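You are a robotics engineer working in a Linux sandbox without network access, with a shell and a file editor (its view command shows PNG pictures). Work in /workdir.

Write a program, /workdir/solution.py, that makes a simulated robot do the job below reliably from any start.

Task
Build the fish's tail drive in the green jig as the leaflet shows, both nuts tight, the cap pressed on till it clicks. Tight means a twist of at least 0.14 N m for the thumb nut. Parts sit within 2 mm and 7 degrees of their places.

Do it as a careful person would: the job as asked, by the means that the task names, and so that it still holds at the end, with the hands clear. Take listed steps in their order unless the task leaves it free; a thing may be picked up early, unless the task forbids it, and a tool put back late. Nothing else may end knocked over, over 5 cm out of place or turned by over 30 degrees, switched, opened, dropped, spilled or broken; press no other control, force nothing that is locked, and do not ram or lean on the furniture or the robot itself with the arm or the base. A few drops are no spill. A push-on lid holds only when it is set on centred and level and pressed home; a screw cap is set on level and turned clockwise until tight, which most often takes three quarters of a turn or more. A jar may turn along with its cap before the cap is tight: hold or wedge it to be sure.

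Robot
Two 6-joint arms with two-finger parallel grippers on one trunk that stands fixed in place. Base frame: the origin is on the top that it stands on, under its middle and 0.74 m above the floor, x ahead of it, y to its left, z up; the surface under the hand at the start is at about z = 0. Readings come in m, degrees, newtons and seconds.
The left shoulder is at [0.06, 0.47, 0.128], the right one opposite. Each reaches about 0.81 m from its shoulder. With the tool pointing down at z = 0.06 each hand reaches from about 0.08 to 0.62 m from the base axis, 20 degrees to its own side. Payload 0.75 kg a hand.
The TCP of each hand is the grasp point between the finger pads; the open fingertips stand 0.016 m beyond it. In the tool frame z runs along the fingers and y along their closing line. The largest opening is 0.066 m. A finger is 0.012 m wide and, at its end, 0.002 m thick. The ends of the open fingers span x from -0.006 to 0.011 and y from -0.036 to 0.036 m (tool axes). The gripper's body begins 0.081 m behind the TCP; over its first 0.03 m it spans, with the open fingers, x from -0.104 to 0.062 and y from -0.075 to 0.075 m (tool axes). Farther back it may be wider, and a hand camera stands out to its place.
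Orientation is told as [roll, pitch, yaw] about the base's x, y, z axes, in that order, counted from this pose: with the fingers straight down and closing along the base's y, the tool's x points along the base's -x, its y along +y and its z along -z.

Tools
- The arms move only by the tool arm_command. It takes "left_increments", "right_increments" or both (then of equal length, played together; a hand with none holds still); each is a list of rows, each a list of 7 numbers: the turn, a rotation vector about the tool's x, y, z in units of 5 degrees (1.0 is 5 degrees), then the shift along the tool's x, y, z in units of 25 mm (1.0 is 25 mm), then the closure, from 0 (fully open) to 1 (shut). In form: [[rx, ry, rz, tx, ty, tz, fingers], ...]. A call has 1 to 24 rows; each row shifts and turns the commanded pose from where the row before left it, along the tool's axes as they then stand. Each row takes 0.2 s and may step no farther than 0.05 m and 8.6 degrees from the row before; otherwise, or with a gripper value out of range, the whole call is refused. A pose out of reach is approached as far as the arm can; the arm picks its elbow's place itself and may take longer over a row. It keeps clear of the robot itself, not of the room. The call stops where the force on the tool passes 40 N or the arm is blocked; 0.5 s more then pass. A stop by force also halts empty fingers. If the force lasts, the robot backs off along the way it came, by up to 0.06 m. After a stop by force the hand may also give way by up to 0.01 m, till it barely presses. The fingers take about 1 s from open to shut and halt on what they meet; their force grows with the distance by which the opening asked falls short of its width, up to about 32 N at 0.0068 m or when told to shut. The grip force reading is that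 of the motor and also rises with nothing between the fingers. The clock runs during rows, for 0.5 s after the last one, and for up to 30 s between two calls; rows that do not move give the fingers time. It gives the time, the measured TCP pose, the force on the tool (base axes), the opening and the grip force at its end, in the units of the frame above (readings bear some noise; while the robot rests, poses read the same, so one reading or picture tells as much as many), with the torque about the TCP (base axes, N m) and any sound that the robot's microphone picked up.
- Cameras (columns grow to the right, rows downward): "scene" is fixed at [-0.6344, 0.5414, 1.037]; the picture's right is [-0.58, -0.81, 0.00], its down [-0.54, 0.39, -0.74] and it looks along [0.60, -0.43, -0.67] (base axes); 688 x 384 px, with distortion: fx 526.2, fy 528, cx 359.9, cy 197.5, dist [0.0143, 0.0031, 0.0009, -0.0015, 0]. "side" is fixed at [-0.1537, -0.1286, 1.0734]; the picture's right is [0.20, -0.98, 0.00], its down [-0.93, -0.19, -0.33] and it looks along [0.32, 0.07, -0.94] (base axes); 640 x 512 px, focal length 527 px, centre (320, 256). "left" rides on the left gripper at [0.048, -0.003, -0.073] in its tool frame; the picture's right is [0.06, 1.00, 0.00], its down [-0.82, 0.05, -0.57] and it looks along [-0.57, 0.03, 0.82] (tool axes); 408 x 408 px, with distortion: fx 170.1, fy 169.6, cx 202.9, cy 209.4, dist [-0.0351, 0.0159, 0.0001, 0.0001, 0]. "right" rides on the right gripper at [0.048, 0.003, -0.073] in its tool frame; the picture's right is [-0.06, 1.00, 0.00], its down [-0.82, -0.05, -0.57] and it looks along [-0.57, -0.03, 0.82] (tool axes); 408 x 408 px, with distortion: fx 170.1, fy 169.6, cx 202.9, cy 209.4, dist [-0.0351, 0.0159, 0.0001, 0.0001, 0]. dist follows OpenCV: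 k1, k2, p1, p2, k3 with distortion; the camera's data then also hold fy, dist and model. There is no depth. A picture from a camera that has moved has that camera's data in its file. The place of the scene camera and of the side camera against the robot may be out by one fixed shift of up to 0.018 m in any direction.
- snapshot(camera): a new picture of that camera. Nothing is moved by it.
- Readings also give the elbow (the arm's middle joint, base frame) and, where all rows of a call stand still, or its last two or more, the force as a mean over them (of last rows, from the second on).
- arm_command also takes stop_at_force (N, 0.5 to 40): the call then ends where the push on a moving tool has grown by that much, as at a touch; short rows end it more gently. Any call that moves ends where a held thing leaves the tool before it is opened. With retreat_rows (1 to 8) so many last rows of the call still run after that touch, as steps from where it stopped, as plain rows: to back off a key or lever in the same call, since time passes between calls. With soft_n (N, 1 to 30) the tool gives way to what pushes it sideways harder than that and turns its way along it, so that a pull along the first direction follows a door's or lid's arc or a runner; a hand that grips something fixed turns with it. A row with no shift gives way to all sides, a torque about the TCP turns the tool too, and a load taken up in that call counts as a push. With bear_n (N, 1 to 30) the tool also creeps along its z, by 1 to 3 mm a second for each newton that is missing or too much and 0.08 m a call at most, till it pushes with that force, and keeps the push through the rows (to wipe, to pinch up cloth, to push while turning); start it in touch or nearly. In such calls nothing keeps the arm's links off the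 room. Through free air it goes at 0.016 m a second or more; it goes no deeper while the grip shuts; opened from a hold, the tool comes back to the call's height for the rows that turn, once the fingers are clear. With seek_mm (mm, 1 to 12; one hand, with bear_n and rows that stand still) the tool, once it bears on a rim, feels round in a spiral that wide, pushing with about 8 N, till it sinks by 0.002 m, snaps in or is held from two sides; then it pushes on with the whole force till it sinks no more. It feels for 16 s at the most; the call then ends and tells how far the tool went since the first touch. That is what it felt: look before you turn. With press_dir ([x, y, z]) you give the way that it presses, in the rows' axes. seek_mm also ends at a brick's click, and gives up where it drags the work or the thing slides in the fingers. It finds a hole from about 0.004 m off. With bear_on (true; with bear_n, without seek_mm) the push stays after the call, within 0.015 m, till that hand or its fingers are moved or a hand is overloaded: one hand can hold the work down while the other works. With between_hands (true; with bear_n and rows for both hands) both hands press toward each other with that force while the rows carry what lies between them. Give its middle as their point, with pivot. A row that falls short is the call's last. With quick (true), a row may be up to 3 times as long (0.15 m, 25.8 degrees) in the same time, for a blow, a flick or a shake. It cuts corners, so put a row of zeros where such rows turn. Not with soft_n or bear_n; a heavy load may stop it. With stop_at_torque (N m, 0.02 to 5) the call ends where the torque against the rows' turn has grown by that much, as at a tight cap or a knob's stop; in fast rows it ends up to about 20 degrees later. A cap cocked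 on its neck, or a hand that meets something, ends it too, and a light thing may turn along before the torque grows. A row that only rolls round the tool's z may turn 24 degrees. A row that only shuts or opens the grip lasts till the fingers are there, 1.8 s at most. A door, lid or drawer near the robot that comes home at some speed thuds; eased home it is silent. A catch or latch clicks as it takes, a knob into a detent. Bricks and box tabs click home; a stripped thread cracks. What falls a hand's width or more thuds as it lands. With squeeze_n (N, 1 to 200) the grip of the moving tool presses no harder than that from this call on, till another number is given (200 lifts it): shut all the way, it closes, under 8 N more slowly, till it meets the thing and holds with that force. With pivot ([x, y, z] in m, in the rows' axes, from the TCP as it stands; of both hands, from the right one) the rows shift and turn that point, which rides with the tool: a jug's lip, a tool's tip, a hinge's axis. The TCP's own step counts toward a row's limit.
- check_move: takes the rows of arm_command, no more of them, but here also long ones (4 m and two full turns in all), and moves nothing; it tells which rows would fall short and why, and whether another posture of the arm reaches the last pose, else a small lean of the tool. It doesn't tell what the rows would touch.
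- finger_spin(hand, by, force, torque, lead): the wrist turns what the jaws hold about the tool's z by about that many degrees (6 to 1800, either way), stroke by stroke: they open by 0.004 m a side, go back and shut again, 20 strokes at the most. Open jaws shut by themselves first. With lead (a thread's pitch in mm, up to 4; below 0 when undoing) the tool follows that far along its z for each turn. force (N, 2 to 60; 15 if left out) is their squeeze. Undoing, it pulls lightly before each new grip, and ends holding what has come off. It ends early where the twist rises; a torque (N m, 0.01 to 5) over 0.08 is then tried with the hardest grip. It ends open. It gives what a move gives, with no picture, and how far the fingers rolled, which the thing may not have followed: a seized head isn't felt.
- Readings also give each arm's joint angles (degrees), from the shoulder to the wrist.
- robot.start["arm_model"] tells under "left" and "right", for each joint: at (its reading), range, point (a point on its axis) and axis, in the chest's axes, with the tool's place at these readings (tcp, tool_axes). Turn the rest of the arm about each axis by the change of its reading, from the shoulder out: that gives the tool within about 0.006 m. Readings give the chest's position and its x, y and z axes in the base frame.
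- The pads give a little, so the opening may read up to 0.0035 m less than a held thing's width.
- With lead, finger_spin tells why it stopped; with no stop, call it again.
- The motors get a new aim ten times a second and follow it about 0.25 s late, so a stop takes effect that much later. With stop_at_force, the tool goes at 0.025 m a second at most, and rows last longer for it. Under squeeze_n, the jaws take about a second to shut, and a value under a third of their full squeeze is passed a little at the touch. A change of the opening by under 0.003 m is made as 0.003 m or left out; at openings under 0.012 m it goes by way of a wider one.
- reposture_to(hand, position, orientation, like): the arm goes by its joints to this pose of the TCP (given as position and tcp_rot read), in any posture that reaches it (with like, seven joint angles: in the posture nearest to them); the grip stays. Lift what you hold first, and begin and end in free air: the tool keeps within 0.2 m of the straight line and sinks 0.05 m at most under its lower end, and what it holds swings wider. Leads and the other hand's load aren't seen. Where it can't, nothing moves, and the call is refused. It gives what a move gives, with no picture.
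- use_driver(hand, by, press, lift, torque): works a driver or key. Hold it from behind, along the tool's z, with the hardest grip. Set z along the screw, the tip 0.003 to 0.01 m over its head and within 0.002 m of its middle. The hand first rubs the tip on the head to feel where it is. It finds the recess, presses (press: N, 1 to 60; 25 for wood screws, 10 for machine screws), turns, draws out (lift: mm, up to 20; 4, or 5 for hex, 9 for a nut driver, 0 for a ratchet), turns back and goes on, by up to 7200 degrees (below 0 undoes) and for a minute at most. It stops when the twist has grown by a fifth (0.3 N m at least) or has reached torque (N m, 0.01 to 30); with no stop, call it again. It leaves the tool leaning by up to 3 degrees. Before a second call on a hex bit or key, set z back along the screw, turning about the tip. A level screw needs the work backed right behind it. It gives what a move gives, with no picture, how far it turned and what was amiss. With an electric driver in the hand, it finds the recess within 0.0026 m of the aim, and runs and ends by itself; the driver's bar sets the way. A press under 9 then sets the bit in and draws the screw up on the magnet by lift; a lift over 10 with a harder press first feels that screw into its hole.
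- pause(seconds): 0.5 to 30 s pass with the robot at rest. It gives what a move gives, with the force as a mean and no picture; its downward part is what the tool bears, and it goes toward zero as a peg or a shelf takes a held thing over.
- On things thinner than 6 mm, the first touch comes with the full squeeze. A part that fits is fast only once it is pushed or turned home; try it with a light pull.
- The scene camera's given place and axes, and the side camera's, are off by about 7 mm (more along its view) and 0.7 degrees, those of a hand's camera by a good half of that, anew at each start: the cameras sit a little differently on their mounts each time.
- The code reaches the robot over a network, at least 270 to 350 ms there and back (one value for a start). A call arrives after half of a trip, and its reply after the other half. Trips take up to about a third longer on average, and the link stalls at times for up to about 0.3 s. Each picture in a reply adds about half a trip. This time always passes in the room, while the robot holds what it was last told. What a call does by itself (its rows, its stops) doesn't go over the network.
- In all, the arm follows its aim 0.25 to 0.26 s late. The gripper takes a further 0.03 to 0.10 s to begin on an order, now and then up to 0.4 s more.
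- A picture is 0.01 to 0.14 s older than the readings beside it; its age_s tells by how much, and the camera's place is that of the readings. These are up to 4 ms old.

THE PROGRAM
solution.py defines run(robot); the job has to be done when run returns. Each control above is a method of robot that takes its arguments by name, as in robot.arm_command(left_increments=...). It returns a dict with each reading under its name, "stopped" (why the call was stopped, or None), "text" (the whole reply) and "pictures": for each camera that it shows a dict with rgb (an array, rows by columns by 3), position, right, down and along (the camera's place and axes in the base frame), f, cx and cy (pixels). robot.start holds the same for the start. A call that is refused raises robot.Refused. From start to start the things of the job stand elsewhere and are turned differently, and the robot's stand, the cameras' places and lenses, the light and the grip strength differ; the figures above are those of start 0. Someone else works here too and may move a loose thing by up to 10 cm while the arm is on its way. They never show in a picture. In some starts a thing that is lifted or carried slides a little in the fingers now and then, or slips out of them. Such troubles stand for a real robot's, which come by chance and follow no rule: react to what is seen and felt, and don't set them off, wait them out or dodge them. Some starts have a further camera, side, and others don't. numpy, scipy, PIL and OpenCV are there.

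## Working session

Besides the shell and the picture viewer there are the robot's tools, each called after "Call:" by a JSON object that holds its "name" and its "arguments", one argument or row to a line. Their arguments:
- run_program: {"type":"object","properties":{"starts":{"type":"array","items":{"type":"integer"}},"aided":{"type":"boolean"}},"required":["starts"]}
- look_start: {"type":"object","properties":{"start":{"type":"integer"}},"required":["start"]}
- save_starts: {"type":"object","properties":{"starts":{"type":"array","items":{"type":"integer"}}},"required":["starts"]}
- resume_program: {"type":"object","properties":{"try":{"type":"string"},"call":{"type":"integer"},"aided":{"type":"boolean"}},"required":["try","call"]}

Start 0 reads:
time: 0.0
left_position: [0.2878, 0.0036, 0.2105]
left_tcp_rot: [0.9, 0.4, -0.4]
left_ft_force: [-0.4, 0.3, 0.1]
left_moment: [0.02, 0.02, 0.01]
left_finger_gap: 0.0659
left_gripper_force: 0.0
left_joint angles: [63.9, 39.1, 0.0, 34.1, 0.0, 107.9, 63.6]
left_elbow: [0.1639, 0.258, 0.3231]
right_position: [0.4022, -0.431, 0.2329]
right_tcp_rot: [-0.2, 0.8, 0.1]
right_ft_force: [0.5, -1.6, -1.0]
right_moment: [0.02, -0.02, -0.03]
right_finger_gap: 0.0659
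right_gripper_force: 0.1
right_joint angles: [6.6, -2.3, 0.0, 91.9, -0.1, 91.3, 6.4]
right_elbow: [0.107, -0.4651, 0.43]
chest position: [-0.0, 0.0, 0.1282]
chest axes: [[1.0, -0.0004, 0.0], [0.0004, 1.0, 0.0], [0.0, 0.0, 1.0]]
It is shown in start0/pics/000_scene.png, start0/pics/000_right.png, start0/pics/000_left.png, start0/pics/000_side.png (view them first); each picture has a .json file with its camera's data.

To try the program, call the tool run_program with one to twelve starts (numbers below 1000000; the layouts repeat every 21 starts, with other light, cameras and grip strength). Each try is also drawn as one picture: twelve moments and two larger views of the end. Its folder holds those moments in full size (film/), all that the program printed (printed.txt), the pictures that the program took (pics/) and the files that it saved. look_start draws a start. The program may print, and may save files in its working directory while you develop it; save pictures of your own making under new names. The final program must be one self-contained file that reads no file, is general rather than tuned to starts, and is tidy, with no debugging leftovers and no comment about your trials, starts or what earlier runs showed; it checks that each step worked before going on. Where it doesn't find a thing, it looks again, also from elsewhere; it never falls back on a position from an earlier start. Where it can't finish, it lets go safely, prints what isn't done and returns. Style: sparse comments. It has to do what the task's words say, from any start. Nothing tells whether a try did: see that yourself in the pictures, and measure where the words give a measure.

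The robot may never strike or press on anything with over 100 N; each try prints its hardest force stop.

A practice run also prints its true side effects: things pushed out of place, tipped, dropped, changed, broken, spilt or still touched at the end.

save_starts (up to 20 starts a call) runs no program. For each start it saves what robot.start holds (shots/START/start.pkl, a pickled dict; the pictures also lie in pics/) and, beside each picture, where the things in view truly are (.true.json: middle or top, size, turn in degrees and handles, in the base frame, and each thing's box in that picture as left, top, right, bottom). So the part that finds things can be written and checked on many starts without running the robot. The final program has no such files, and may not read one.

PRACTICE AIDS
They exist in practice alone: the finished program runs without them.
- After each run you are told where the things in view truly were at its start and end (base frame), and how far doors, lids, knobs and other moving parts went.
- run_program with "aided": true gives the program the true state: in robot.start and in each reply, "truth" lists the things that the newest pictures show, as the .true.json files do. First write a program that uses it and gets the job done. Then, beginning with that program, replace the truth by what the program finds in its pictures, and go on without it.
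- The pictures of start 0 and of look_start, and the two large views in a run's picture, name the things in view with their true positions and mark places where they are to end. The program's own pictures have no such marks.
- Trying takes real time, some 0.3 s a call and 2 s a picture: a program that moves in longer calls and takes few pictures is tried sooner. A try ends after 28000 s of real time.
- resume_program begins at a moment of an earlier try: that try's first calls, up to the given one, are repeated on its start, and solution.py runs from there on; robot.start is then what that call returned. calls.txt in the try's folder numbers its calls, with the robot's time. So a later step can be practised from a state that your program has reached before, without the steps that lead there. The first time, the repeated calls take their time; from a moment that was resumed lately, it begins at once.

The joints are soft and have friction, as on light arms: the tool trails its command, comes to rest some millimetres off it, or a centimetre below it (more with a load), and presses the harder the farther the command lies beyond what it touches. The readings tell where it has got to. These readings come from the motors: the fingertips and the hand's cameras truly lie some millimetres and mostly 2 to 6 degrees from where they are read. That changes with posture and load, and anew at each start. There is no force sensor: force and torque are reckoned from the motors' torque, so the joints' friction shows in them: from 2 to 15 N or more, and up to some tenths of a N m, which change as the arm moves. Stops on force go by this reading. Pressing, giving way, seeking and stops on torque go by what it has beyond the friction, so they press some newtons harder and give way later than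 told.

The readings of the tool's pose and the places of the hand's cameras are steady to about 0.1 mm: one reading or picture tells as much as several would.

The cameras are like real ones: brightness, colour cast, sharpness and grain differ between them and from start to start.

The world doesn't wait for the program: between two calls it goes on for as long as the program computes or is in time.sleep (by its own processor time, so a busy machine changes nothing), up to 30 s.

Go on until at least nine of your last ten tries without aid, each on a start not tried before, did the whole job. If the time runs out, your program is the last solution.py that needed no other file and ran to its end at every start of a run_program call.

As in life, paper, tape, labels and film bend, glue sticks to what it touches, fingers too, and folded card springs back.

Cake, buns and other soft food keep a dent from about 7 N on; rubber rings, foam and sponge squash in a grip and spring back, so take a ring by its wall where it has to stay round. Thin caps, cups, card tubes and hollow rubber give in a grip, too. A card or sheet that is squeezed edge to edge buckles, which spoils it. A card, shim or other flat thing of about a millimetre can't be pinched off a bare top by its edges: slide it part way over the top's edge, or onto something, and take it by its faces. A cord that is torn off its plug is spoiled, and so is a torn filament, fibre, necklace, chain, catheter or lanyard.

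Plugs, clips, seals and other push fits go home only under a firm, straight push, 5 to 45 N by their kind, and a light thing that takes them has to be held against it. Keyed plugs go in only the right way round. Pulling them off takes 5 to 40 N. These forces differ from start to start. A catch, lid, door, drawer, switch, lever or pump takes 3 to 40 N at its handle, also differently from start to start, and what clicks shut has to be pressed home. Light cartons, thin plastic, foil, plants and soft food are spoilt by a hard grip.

```bash
cd /workdir; ls -laR . | head -60; cat start0/pics/*.json; nproc; free -g; python3 -V
```

```text
.:
total 16
drwxr-xr-x  4 agent agent 4096 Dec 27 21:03 .
drwxr-xr-x 22 root  root  4096 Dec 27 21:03 ..
drwxr-xr-x  2 agent agent 4096 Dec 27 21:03 pics
drwxr-xr-x  3 agent agent 4096 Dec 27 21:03 start0

./pics:
total 8
drwxr-xr-x 2 agent agent 4096 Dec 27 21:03 .
drwxr-xr-x 4 agent agent 4096 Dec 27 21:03 ..

./start0:
total 12
drwxr-xr-x 3 agent agent 4096 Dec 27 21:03 .
drwxr-xr-x 4 agent agent 4096 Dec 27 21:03 ..
drwxr-xr-x 2 agent agent 4096 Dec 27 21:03 pics

./start0/pics:
total 1220
drwxr-xr-x 2 agent agent   4096 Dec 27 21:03 .
drwxr-xr-x 3 agent agent   4096 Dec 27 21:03 ..
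-rw-r--r-- 1 agent agent    274 Jan  1  1970 000_left.json
-rw-r--r-- 1 agent agent 235794 Jan  1  1970 000_left.png
-rw-r--r-- 1 agent agent    277 Jan  1  1970 000_right.json
-rw-r--r-- 1 agent agent 189910 Jan  1  1970 000_right.png
-rw-r--r-- 1 agent agent    276 Jan  1  1970 000_scene.json
-rw-r--r-- 1 agent agent 372053 Jan  1  1970 000_scene.png
-rw-r--r-- 1 agent agent    199 Jan  1  1970 000_side.json
-rw-r--r-- 1 agent agent 421131 Jan  1  1970 000_side.png
{"position": [0.2403, -0.0, 0.2849], "right": [-0.0553, 0.9983, 0.0162], "down": [0.8215, 0.0363, 0.5691], "along": [0.5675, 0.0448, -0.8221], "f": 170.1, "cx": 202.9, "cy": 209.4, "fy": 169.6, "dist": [-0.0351, 0.0159, 0.0001, 0.0001, 0], "model": "radial", "age_s": 0.068}{"position": [0.3544, -0.4274, 0.307], "right": [0.0565, 0.9984, -0.0037], "down": [0.8253, -0.0446, 0.5629], "along": [0.5618, -0.0348, -0.8265], "f": 170.1, "cx": 202.9, "cy": 209.4, "fy": 169.6, "dist": [-0.0351, 0.0159, 0.0001, 0.0001, 0], "model": "radial", "age_s": 0.07}{"position": [-0.6344, 0.5414, 1.037], "right": [-0.584, -0.8118, 0.0], "down": [-0.5444, 0.3917, -0.7417], "along": [0.6021, -0.4332, -0.6707], "f": 526.2, "cx": 359.9, "cy": 197.5, "fy": 528.0, "dist": [0.0143, 0.0031, 0.0009, -0.0015, 0], "model": "radial", "age_s": 0.087}{"position": [-0.1537, -0.1286, 1.0734], "right": [0.2008, -0.9796, 0.0], "down": [-0.925, -0.1896, -0.3294], "along": [0.3227, 0.0661, -0.9442], "f": 526.7, "cx": 320.0, "cy": 256.0, "age_s": 0.095}2
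               total        used        free      shared  buff/cache   available
Mem:               3           0           3           0           0           3
Swap:              0           0           0
Python 3.13.15
```

View /workdir/start0/pics/000_scene.png

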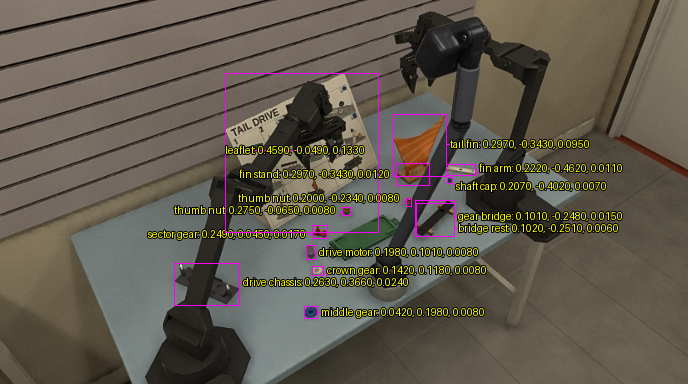

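View /workdir/start0/pics/000_right.png

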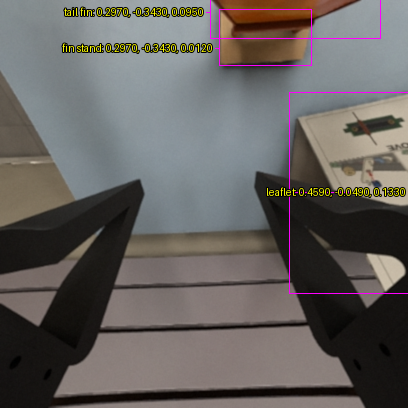

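View /workdir/start0/pics/000_left.png

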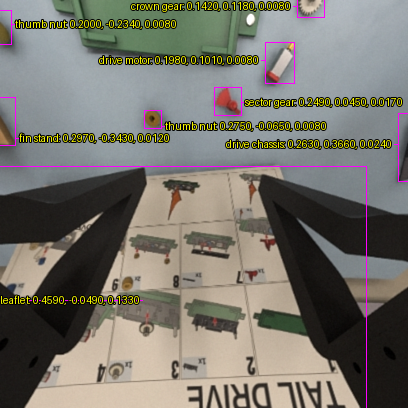

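View /workdir/start0/pics/000_side.png

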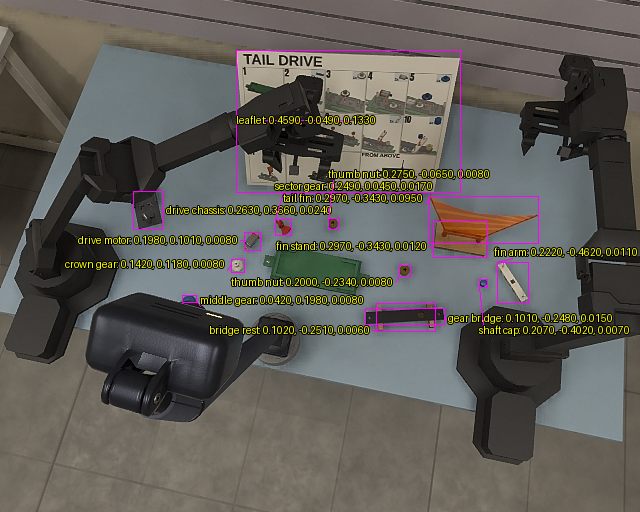

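Call:
{"name": "save_starts", "arguments": {
  "starts": [0,1,2,3,4,5,6,7,8,9,10,11,12,13,14,15,16,17,18,19]
}}

```text
shots/0: start.pkl, pics/000_scene.true.json, pics/000_right.true.json, pics/000_left.true.json, pics/000_side.true.json
shots/1: start.pkl, pics/000_scene.true.json, pics/000_right.true.json, pics/000_left.true.json, pics/000_side.true.json
shots/2: start.pkl, pics/000_scene.true.json, pics/000_right.true.json, pics/000_left.true.json, pics/000_side.true.json
shots/3: start.pkl, pics/000_scene.true.json, pics/000_right.true.json, pics/000_left.true.json, pics/000_side.true.json
shots/4: start.pkl, pics/000_scene.true.json, pics/000_right.true.json, pics/000_left.true.json, pics/000_side.true.json
shots/5: start.pkl, pics/000_scene.true.json, pics/000_right.true.json, pics/000_left.true.json, pics/000_side.true.json
shots/6: start.pkl, pics/000_scene.true.json, pics/000_right.true.json, pics/000_left.true.json, pics/000_side.true.json
shots/7: start.pkl, pics/000_scene.true.json, pics/000_right.true.json, pics/000_left.true.json, pics/000_side.true.json
shots/8: start.pkl, pics/000_scene.true.json, pics/000_right.true.json, pics/000_left.true.json, pics/000_side.true.json
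shots/9: start.pkl, pics/000_scene.true.json, pics/000_right.true.json, pics/000_left.true.json, pics/000_side.true.json
shots/10: start.pkl, pics/000_scene.true.json, pics/000_right.true.json, pics/000_left.true.json, pics/000_side.true.json
start 11: the simulator could not run this start; take another
shots/12: start.pkl, pics/000_scene.true.json, pics/000_right.true.json, pics/000_left.true.json, pics/000_side.true.json
shots/13: start.pkl, pics/000_scene.true.json, pics/000_right.true.json, pics/000_left.true.json, pics/000_side.true.json
shots/14: start.pkl, pics/000_scene.true.json, pics/000_right.true.json, pics/000_left.true.json, pics/000_side.true.json
shots/15: start.pkl, pics/000_scene.true.json, pics/000_right.true.json, pics/000_left.true.json, pics/000_side.true.json
shots/16: start.pkl, pics/000_scene.true.json, pics/000_right.true.json, pics/000_left.true.json, pics/000_side.true.json
shots/17: start.pkl, pics/000_scene.true.json, pics/000_right.true.json, pics/000_left.true.json, pics/000_side.true.json
shots/18: start.pkl, pics/000_scene.true.json, pics/000_right.true.json, pics/000_left.true.json, pics/000_side.true.json
shots/19: start.pkl, pics/000_scene.true.json, pics/000_right.true.json, pics/000_left.true.json, pics/000_side.true.json
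```

```bash
cd /workdir; ls shots/0 shots/0/pics; cat shots/0/pics/000_side.true.json; echo; python3 -c "
import pickle
s=pickle.load(open('shots/0/start.pkl','rb'))
for k,v in s.items():
    if k=='pictures':
        for c,p in v.items(): print(c,{a:(b if a!='rgb' else b.shape) for a,b in p.items()})
    else: print(k,repr(v))
"; pip list 2>/dev/null
```

```text
shots/0:
pics
start.pkl

shots/0/pics:
000_left.json
000_left.png
000_left.true.json
000_right.json
000_right.png
000_right.true.json
000_scene.json
000_scene.png
000_scene.true.json
000_side.json
000_side.png
000_side.true.json
{"time_s": 0.0, "things": [{"name": "drive chassis", "centre": [0.263, 0.366, 0.024], "size": [0.16, 0.052, 0.047], "yaw": 28.0, "tilt": 0, "foot_top_z": [0.0, 0.047], "box": [133, 191, 162, 229]}, {"name": "drive motor", "centre": [0.198, 0.101, 0.008], "size": [0.039, 0.02, 0.015], "yaw": 156.0, "tilt": 0, "foot_top_z": [0.0, 0.015], "box": [244, 232, 260, 250]}, {"name": "crown gear", "centre": [0.142, 0.118, 0.008], "size": [0.023, 0.023, 0.016], "yaw": 126.0, "tilt": 0, "foot_top_z": [0.0, 0.016], "box": [231, 259, 244, 272]}, {"name": "middle gear", "centre": [0.042, 0.198, 0.008], "size": [0.027, 0.027, 0.015], "yaw": -156.0, "tilt": 0, "foot_top_z": [0.0, 0.015], "box": [182, 295, 196, 302]}, {"name": "sector gear", "centre": [0.249, 0.045, 0.017], "size": [0.038, 0.025, 0.034], "yaw": 57.0, "tilt": 0, "foot_top_z": [0.0, 0.034], "box": [275, 219, 291, 235]}, {"name": "gear bridge", "centre": [0.101, -0.248, 0.015], "size": [0.16, 0.024, 0.006], "yaw": -75.0, "tilt": 0, "foot_top_z": [0.012, 0.018], "box": [365, 308, 444, 324]}, {"name": "fin arm", "centre": [0.222, -0.462, 0.011], "size": [0.016, 0.09, 0.022], "yaw": 128.0, "tilt": 0, "foot_top_z": [0.0, 0.022], "box": [497, 262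, 528, 303]}, {"name": "tail fin", "centre": [0.297, -0.343, 0.095], "size": [0.012, 0.2, 0.165], "yaw": 1.0, "tilt": 0, "foot_top_z": [0.012, 0.177], "box": [429, 196, 538, 243]}, {"name": "thumb nut", "centre": [0.2, -0.234, 0.008], "size": [0.019, 0.019, 0.016], "yaw": 122.0, "tilt": 0, "foot_top_z": [0.0, 0.016], "box": [399, 265, 410, 276]}, {"name": "thumb nut", "centre": [0.275, -0.065, 0.008], "size": [0.019, 0.019, 0.016], "yaw": 89.0, "tilt": 0, "foot_top_z": [0.0, 0.016], "box": [328, 218, 338, 229]}, {"name": "shaft cap", "centre": [0.207, -0.402, 0.007], "size": [0.014, 0.014, 0.013], "yaw": -83.0, "tilt": 0, "foot_top_z": [0.0, 0.013], "box": [479, 279, 487, 287]}, {"name": "leaflet", "centre": [0.459, -0.049, 0.133], "size": [0.42, 0.193, 0.265], "yaw": -81.0, "tilt": 0, "foot_top_z": [0.0, 0.265], "box": [236, 50, 460, 192]}, {"name": "fin stand", "centre": [0.297, -0.343, 0.012], "size": [0.11, 0.06, 0.024], "yaw": -89.0, "tilt": 0, "foot_top_z": [0.0, 0.024], "box": [433, 221, 487, 257]}, {"name": "bridge rest", "centre": [0.102, -0.251, 0.006], "size": [0.115, 0.05, 0.012], "yaw": -75.0, "tilt": 0, "foot_top_z": [0.0, 0.012], "box": [376, 303, 435, 331]}]}
stopped None
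text 'time: 0.0\nleft_position: [0.2878, 0.0036, 0.2105]\nleft_tcp_rot: [0.9, 0.4, -0.4]\nleft_ft_force: [-0.4, 0.3, 0.1]\nleft_moment: [0.02, 0.02, 0.01]\nleft_finger_gap: 0.0659\nleft_gripper_force: 0.0\nleft_joint angles: [63.9, 39.1, 0.0, 34.1, 0.0, 107.9, 63.6]\nleft_elbow: [0.1639, 0.258, 0.3231]\nright_position: [0.4022, -0.431, 0.2329]\nright_tcp_rot: [-0.2, 0.8, 0.1]\nright_ft_force: [0.5, -1.6, -1.0]\nright_moment: [0.02, -0.02, -0.03]\nright_finger_gap: 0.0659\nright_gripper_force: 0.1\nright_joint angles: [6.6, -2.3, 0.0, 91.9, -0.1, 91.3, 6.4]\nright_elbow: [0.107, -0.4651, 0.43]\nchest position: [-0.0, 0.0, 0.1282]\nchest axes: [[1.0, -0.0004, 0.0], [0.0004, 1.0, 0.0], [0.0, 0.0, 1.0]]'
time 0.0
left_position [0.2878, 0.0036, 0.2105]
left_tcp_rot [0.9, 0.4, -0.4]
left_ft_force [-0.4, 0.3, 0.1]
left_moment [0.02, 0.02, 0.01]
left_finger_gap 0.0659
left_gripper_force 0.0
left_joint angles [63.9, 39.1, 0.0, 34.1, 0.0, 107.9, 63.6]
left_elbow [0.1639, 0.258, 0.3231]
right_position [0.4022, -0.431, 0.2329]
right_tcp_rot [-0.2, 0.8, 0.1]
right_ft_force [0.5, -1.6, -1.0]
right_moment [0.02, -0.02, -0.03]
right_finger_gap 0.0659
right_gripper_force 0.1
right_joint angles [6.6, -2.3, 0.0, 91.9, -0.1, 91.3, 6.4]
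right_elbow [0.107, -0.4651, 0.43]
chest position [-0.0, 0.0, 0.1282]
chest axes [[1.0, -0.0004, 0.0], [0.0004, 1.0, 0.0], [0.0, 0.0, 1.0]]
scene {'position': array([-0.6344,  0.5414,  1.037 ]), 'right': array([-0.584 , -0.8118,  0.    ]), 'down': array([-0.5444,  0.3917, -0.7417]), 'along': array([ 0.6021, -0.4332, -0.6707]), 'f': 526.2, 'cx': 359.9, 'cy': 197.5, 'fy': 528.0, 'dist': array([ 0.0143,  0.0031,  0.0009, -0.0015,  0.    ]), 'model': 'radial', 'age_s': 0.087, 'rgb': (384, 688, 3)}
right {'position': array([ 0.3544, -0.4274,  0.307 ]), 'right': array([ 0.0565,  0.9984, -0.0037]), 'down': array([ 0.8253, -0.0446,  0.5629]), 'along': array([ 0.5618, -0.0348, -0.8265]), 'f': 170.1, 'cx': 202.9, 'cy': 209.4, 'fy': 169.6, 'dist': array([-0.0351,  0.0159,  0.0001,  0.0001,  0.    ]), 'model': 'radial', 'age_s': 0.07, 'rgb': (408, 408, 3)}
left {'position': array([ 0.2403, -0.    ,  0.2849]), 'right': array([-0.0553,  0.9983,  0.0162]), 'down': array([0.8215, 0.0363, 0.5691]), 'along': array([ 0.5675,  0.0448, -0.8221]), 'f': 170.1, 'cx': 202.9, 'cy': 209.4, 'fy': 169.6, 'dist': array([-0.0351,  0.0159,  0.0001,  0.0001,  0.    ]), 'model': 'radial', 'age_s': 0.068, 'rgb': (408, 408, 3)}
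side {'position': array([-0.1537, -0.1286,  1.0734]), 'right': array([ 0.2008, -0.9796,  0.    ]), 'down': array([-0.925 , -0.1896, -0.3294]), 'along': array([ 0.3227,  0.0661, -0.9442]), 'f': 526.7, 'cx': 320.0, 'cy': 256.0, 'age_s': 0.095, 'rgb': (512, 640, 3)}
arm_model {'left': {'at': [63.94, 39.1, 0.0, 34.07, 0.05, 107.85, 63.58], 'range': [[-175.0, 175.0], [-104.0, 70.0], [0.0, 0.0], [2.0, 178.0], [-175.0, 175.0], [-105.0, 126.0], [-175.0, 175.0]], 'point': [[0.06, 0.47, -0.048], [0.06, 0.47, 0.0], [0.06, 0.47, 0.0], [0.1634, 0.2585, 0.1953], [0.2475, 0.0866, 0.2532], [0.2896, 0.0006, 0.2822], [0.2887, 0.0022, 0.1775]], 'axis': [[0.0, 0.0, -1.0], [0.8983, 0.4393, 0.0], [0.0, 0.0, 0.0], [0.8983, 0.4393, 0.0], [-0.4205, 0.8598, -0.2896], [0.8984, 0.4391, -0.0008], [0.0085, -0.0156, 0.9998]], 'slides': [False, False, False, False, False, False, False], 'tcp': [0.2879, 0.0037, 0.0825], 'tool_axes': [[-1.0, 0.0058, 0.0078], [0.0059, 0.9999, 0.0156], [-0.0077, 0.0156, -0.9998]]}, 'right': {'at': [6.57, -2.31, 0.0, 91.85, -0.1, 91.34, 6.43], 'range': [[-175.0, 175.0], [-104.0, 70.0], [0.0, 0.0], [2.0, 178.0], [-175.0, 175.0], [-105.0, 126.0], [-175.0, 175.0]], 'point': [[0.06, -0.47, -0.048], [0.06, -0.47, 0.0], [0.06, -0.47, 0.0], [0.1071, -0.4646, 0.3022], [0.3058, -0.4417, 0.3038], [0.4051, -0.4303, 0.3046], [0.4035, -0.4306, 0.1998]], 'axis': [[0.0, 0.0, 1.0], [-0.1144, 0.9934, 0.0], [0.0, 0.0, 0.0], [-0.1144, 0.9934, 0.0], [0.9934, 0.1144, 0.0079], [-0.1143, 0.9934, -0.0017], [-0.0153, -0.0034, -0.9999]], 'slides': [False, False, False, False, False, False, False], 'tcp': [0.4022, -0.431, 0.1048], 'tool_axes': [[-0.9999, -0.0016, 0.0145], [-0.0016, 1.0, -0.0034], [-0.0145, -0.0034, -0.9999]]}}
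```

Call:
{"name": "save_starts", "arguments": {
  "starts": [20,21,22,23,24,25,26,27,28,29,30,31,32,33,34,35,36,37,38,39]
}}

```text
shots/20: start.pkl, pics/000_scene.true.json, pics/000_right.true.json, pics/000_left.true.json, pics/000_side.true.json
shots/21: start.pkl, pics/000_scene.true.json, pics/000_right.true.json, pics/000_left.true.json, pics/000_side.true.json
shots/22: start.pkl, pics/000_scene.true.json, pics/000_right.true.json, pics/000_left.true.json, pics/000_side.true.json
shots/23: start.pkl, pics/000_scene.true.json, pics/000_right.true.json, pics/000_left.true.json, pics/000_side.true.json
shots/24: start.pkl, pics/000_scene.true.json, pics/000_right.true.json, pics/000_left.true.json, pics/000_side.true.json
shots/25: start.pkl, pics/000_scene.true.json, pics/000_right.true.json, pics/000_left.true.json, pics/000_side.true.json
shots/26: start.pkl, pics/000_scene.true.json, pics/000_right.true.json, pics/000_left.true.json, pics/000_side.true.json
shots/27: start.pkl, pics/000_scene.true.json, pics/000_right.true.json, pics/000_left.true.json, pics/000_side.true.json
shots/28: start.pkl, pics/000_scene.true.json, pics/000_right.true.json, pics/000_left.true.json, pics/000_side.true.json
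shots/29: start.pkl, pics/000_scene.true.json, pics/000_right.true.json, pics/000_left.true.json, pics/000_side.true.json
shots/30: start.pkl, pics/000_scene.true.json, pics/000_right.true.json, pics/000_left.true.json, pics/000_side.true.json
shots/31: start.pkl, pics/000_scene.true.json, pics/000_right.true.json, pics/000_left.true.json, pics/000_side.true.json
shots/32: start.pkl, pics/000_scene.true.json, pics/000_right.true.json, pics/000_left.true.json, pics/000_side.true.json
shots/33: start.pkl, pics/000_scene.true.json, pics/000_right.true.json, pics/000_left.true.json, pics/000_side.true.json
shots/34: start.pkl, pics/000_scene.true.json, pics/000_right.true.json, pics/000_left.true.json, pics/000_side.true.json
shots/35: start.pkl, pics/000_scene.true.json, pics/000_right.true.json, pics/000_left.true.json, pics/000_side.true.json
shots/36: start.pkl, pics/000_scene.true.json, pics/000_right.true.json, pics/000_left.true.json, pics/000_side.true.json
shots/37: start.pkl, pics/000_scene.true.json, pics/000_right.true.json, pics/000_left.true.json, pics/000_side.true.json
shots/38: start.pkl, pics/000_scene.true.json, pics/000_right.true.json, pics/000_left.true.json, pics/000_side.true.json
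shots/39: start.pkl, pics/000_scene.true.json, pics/000_right.true.json, pics/000_left.true.json, pics/000_side.true.json
```

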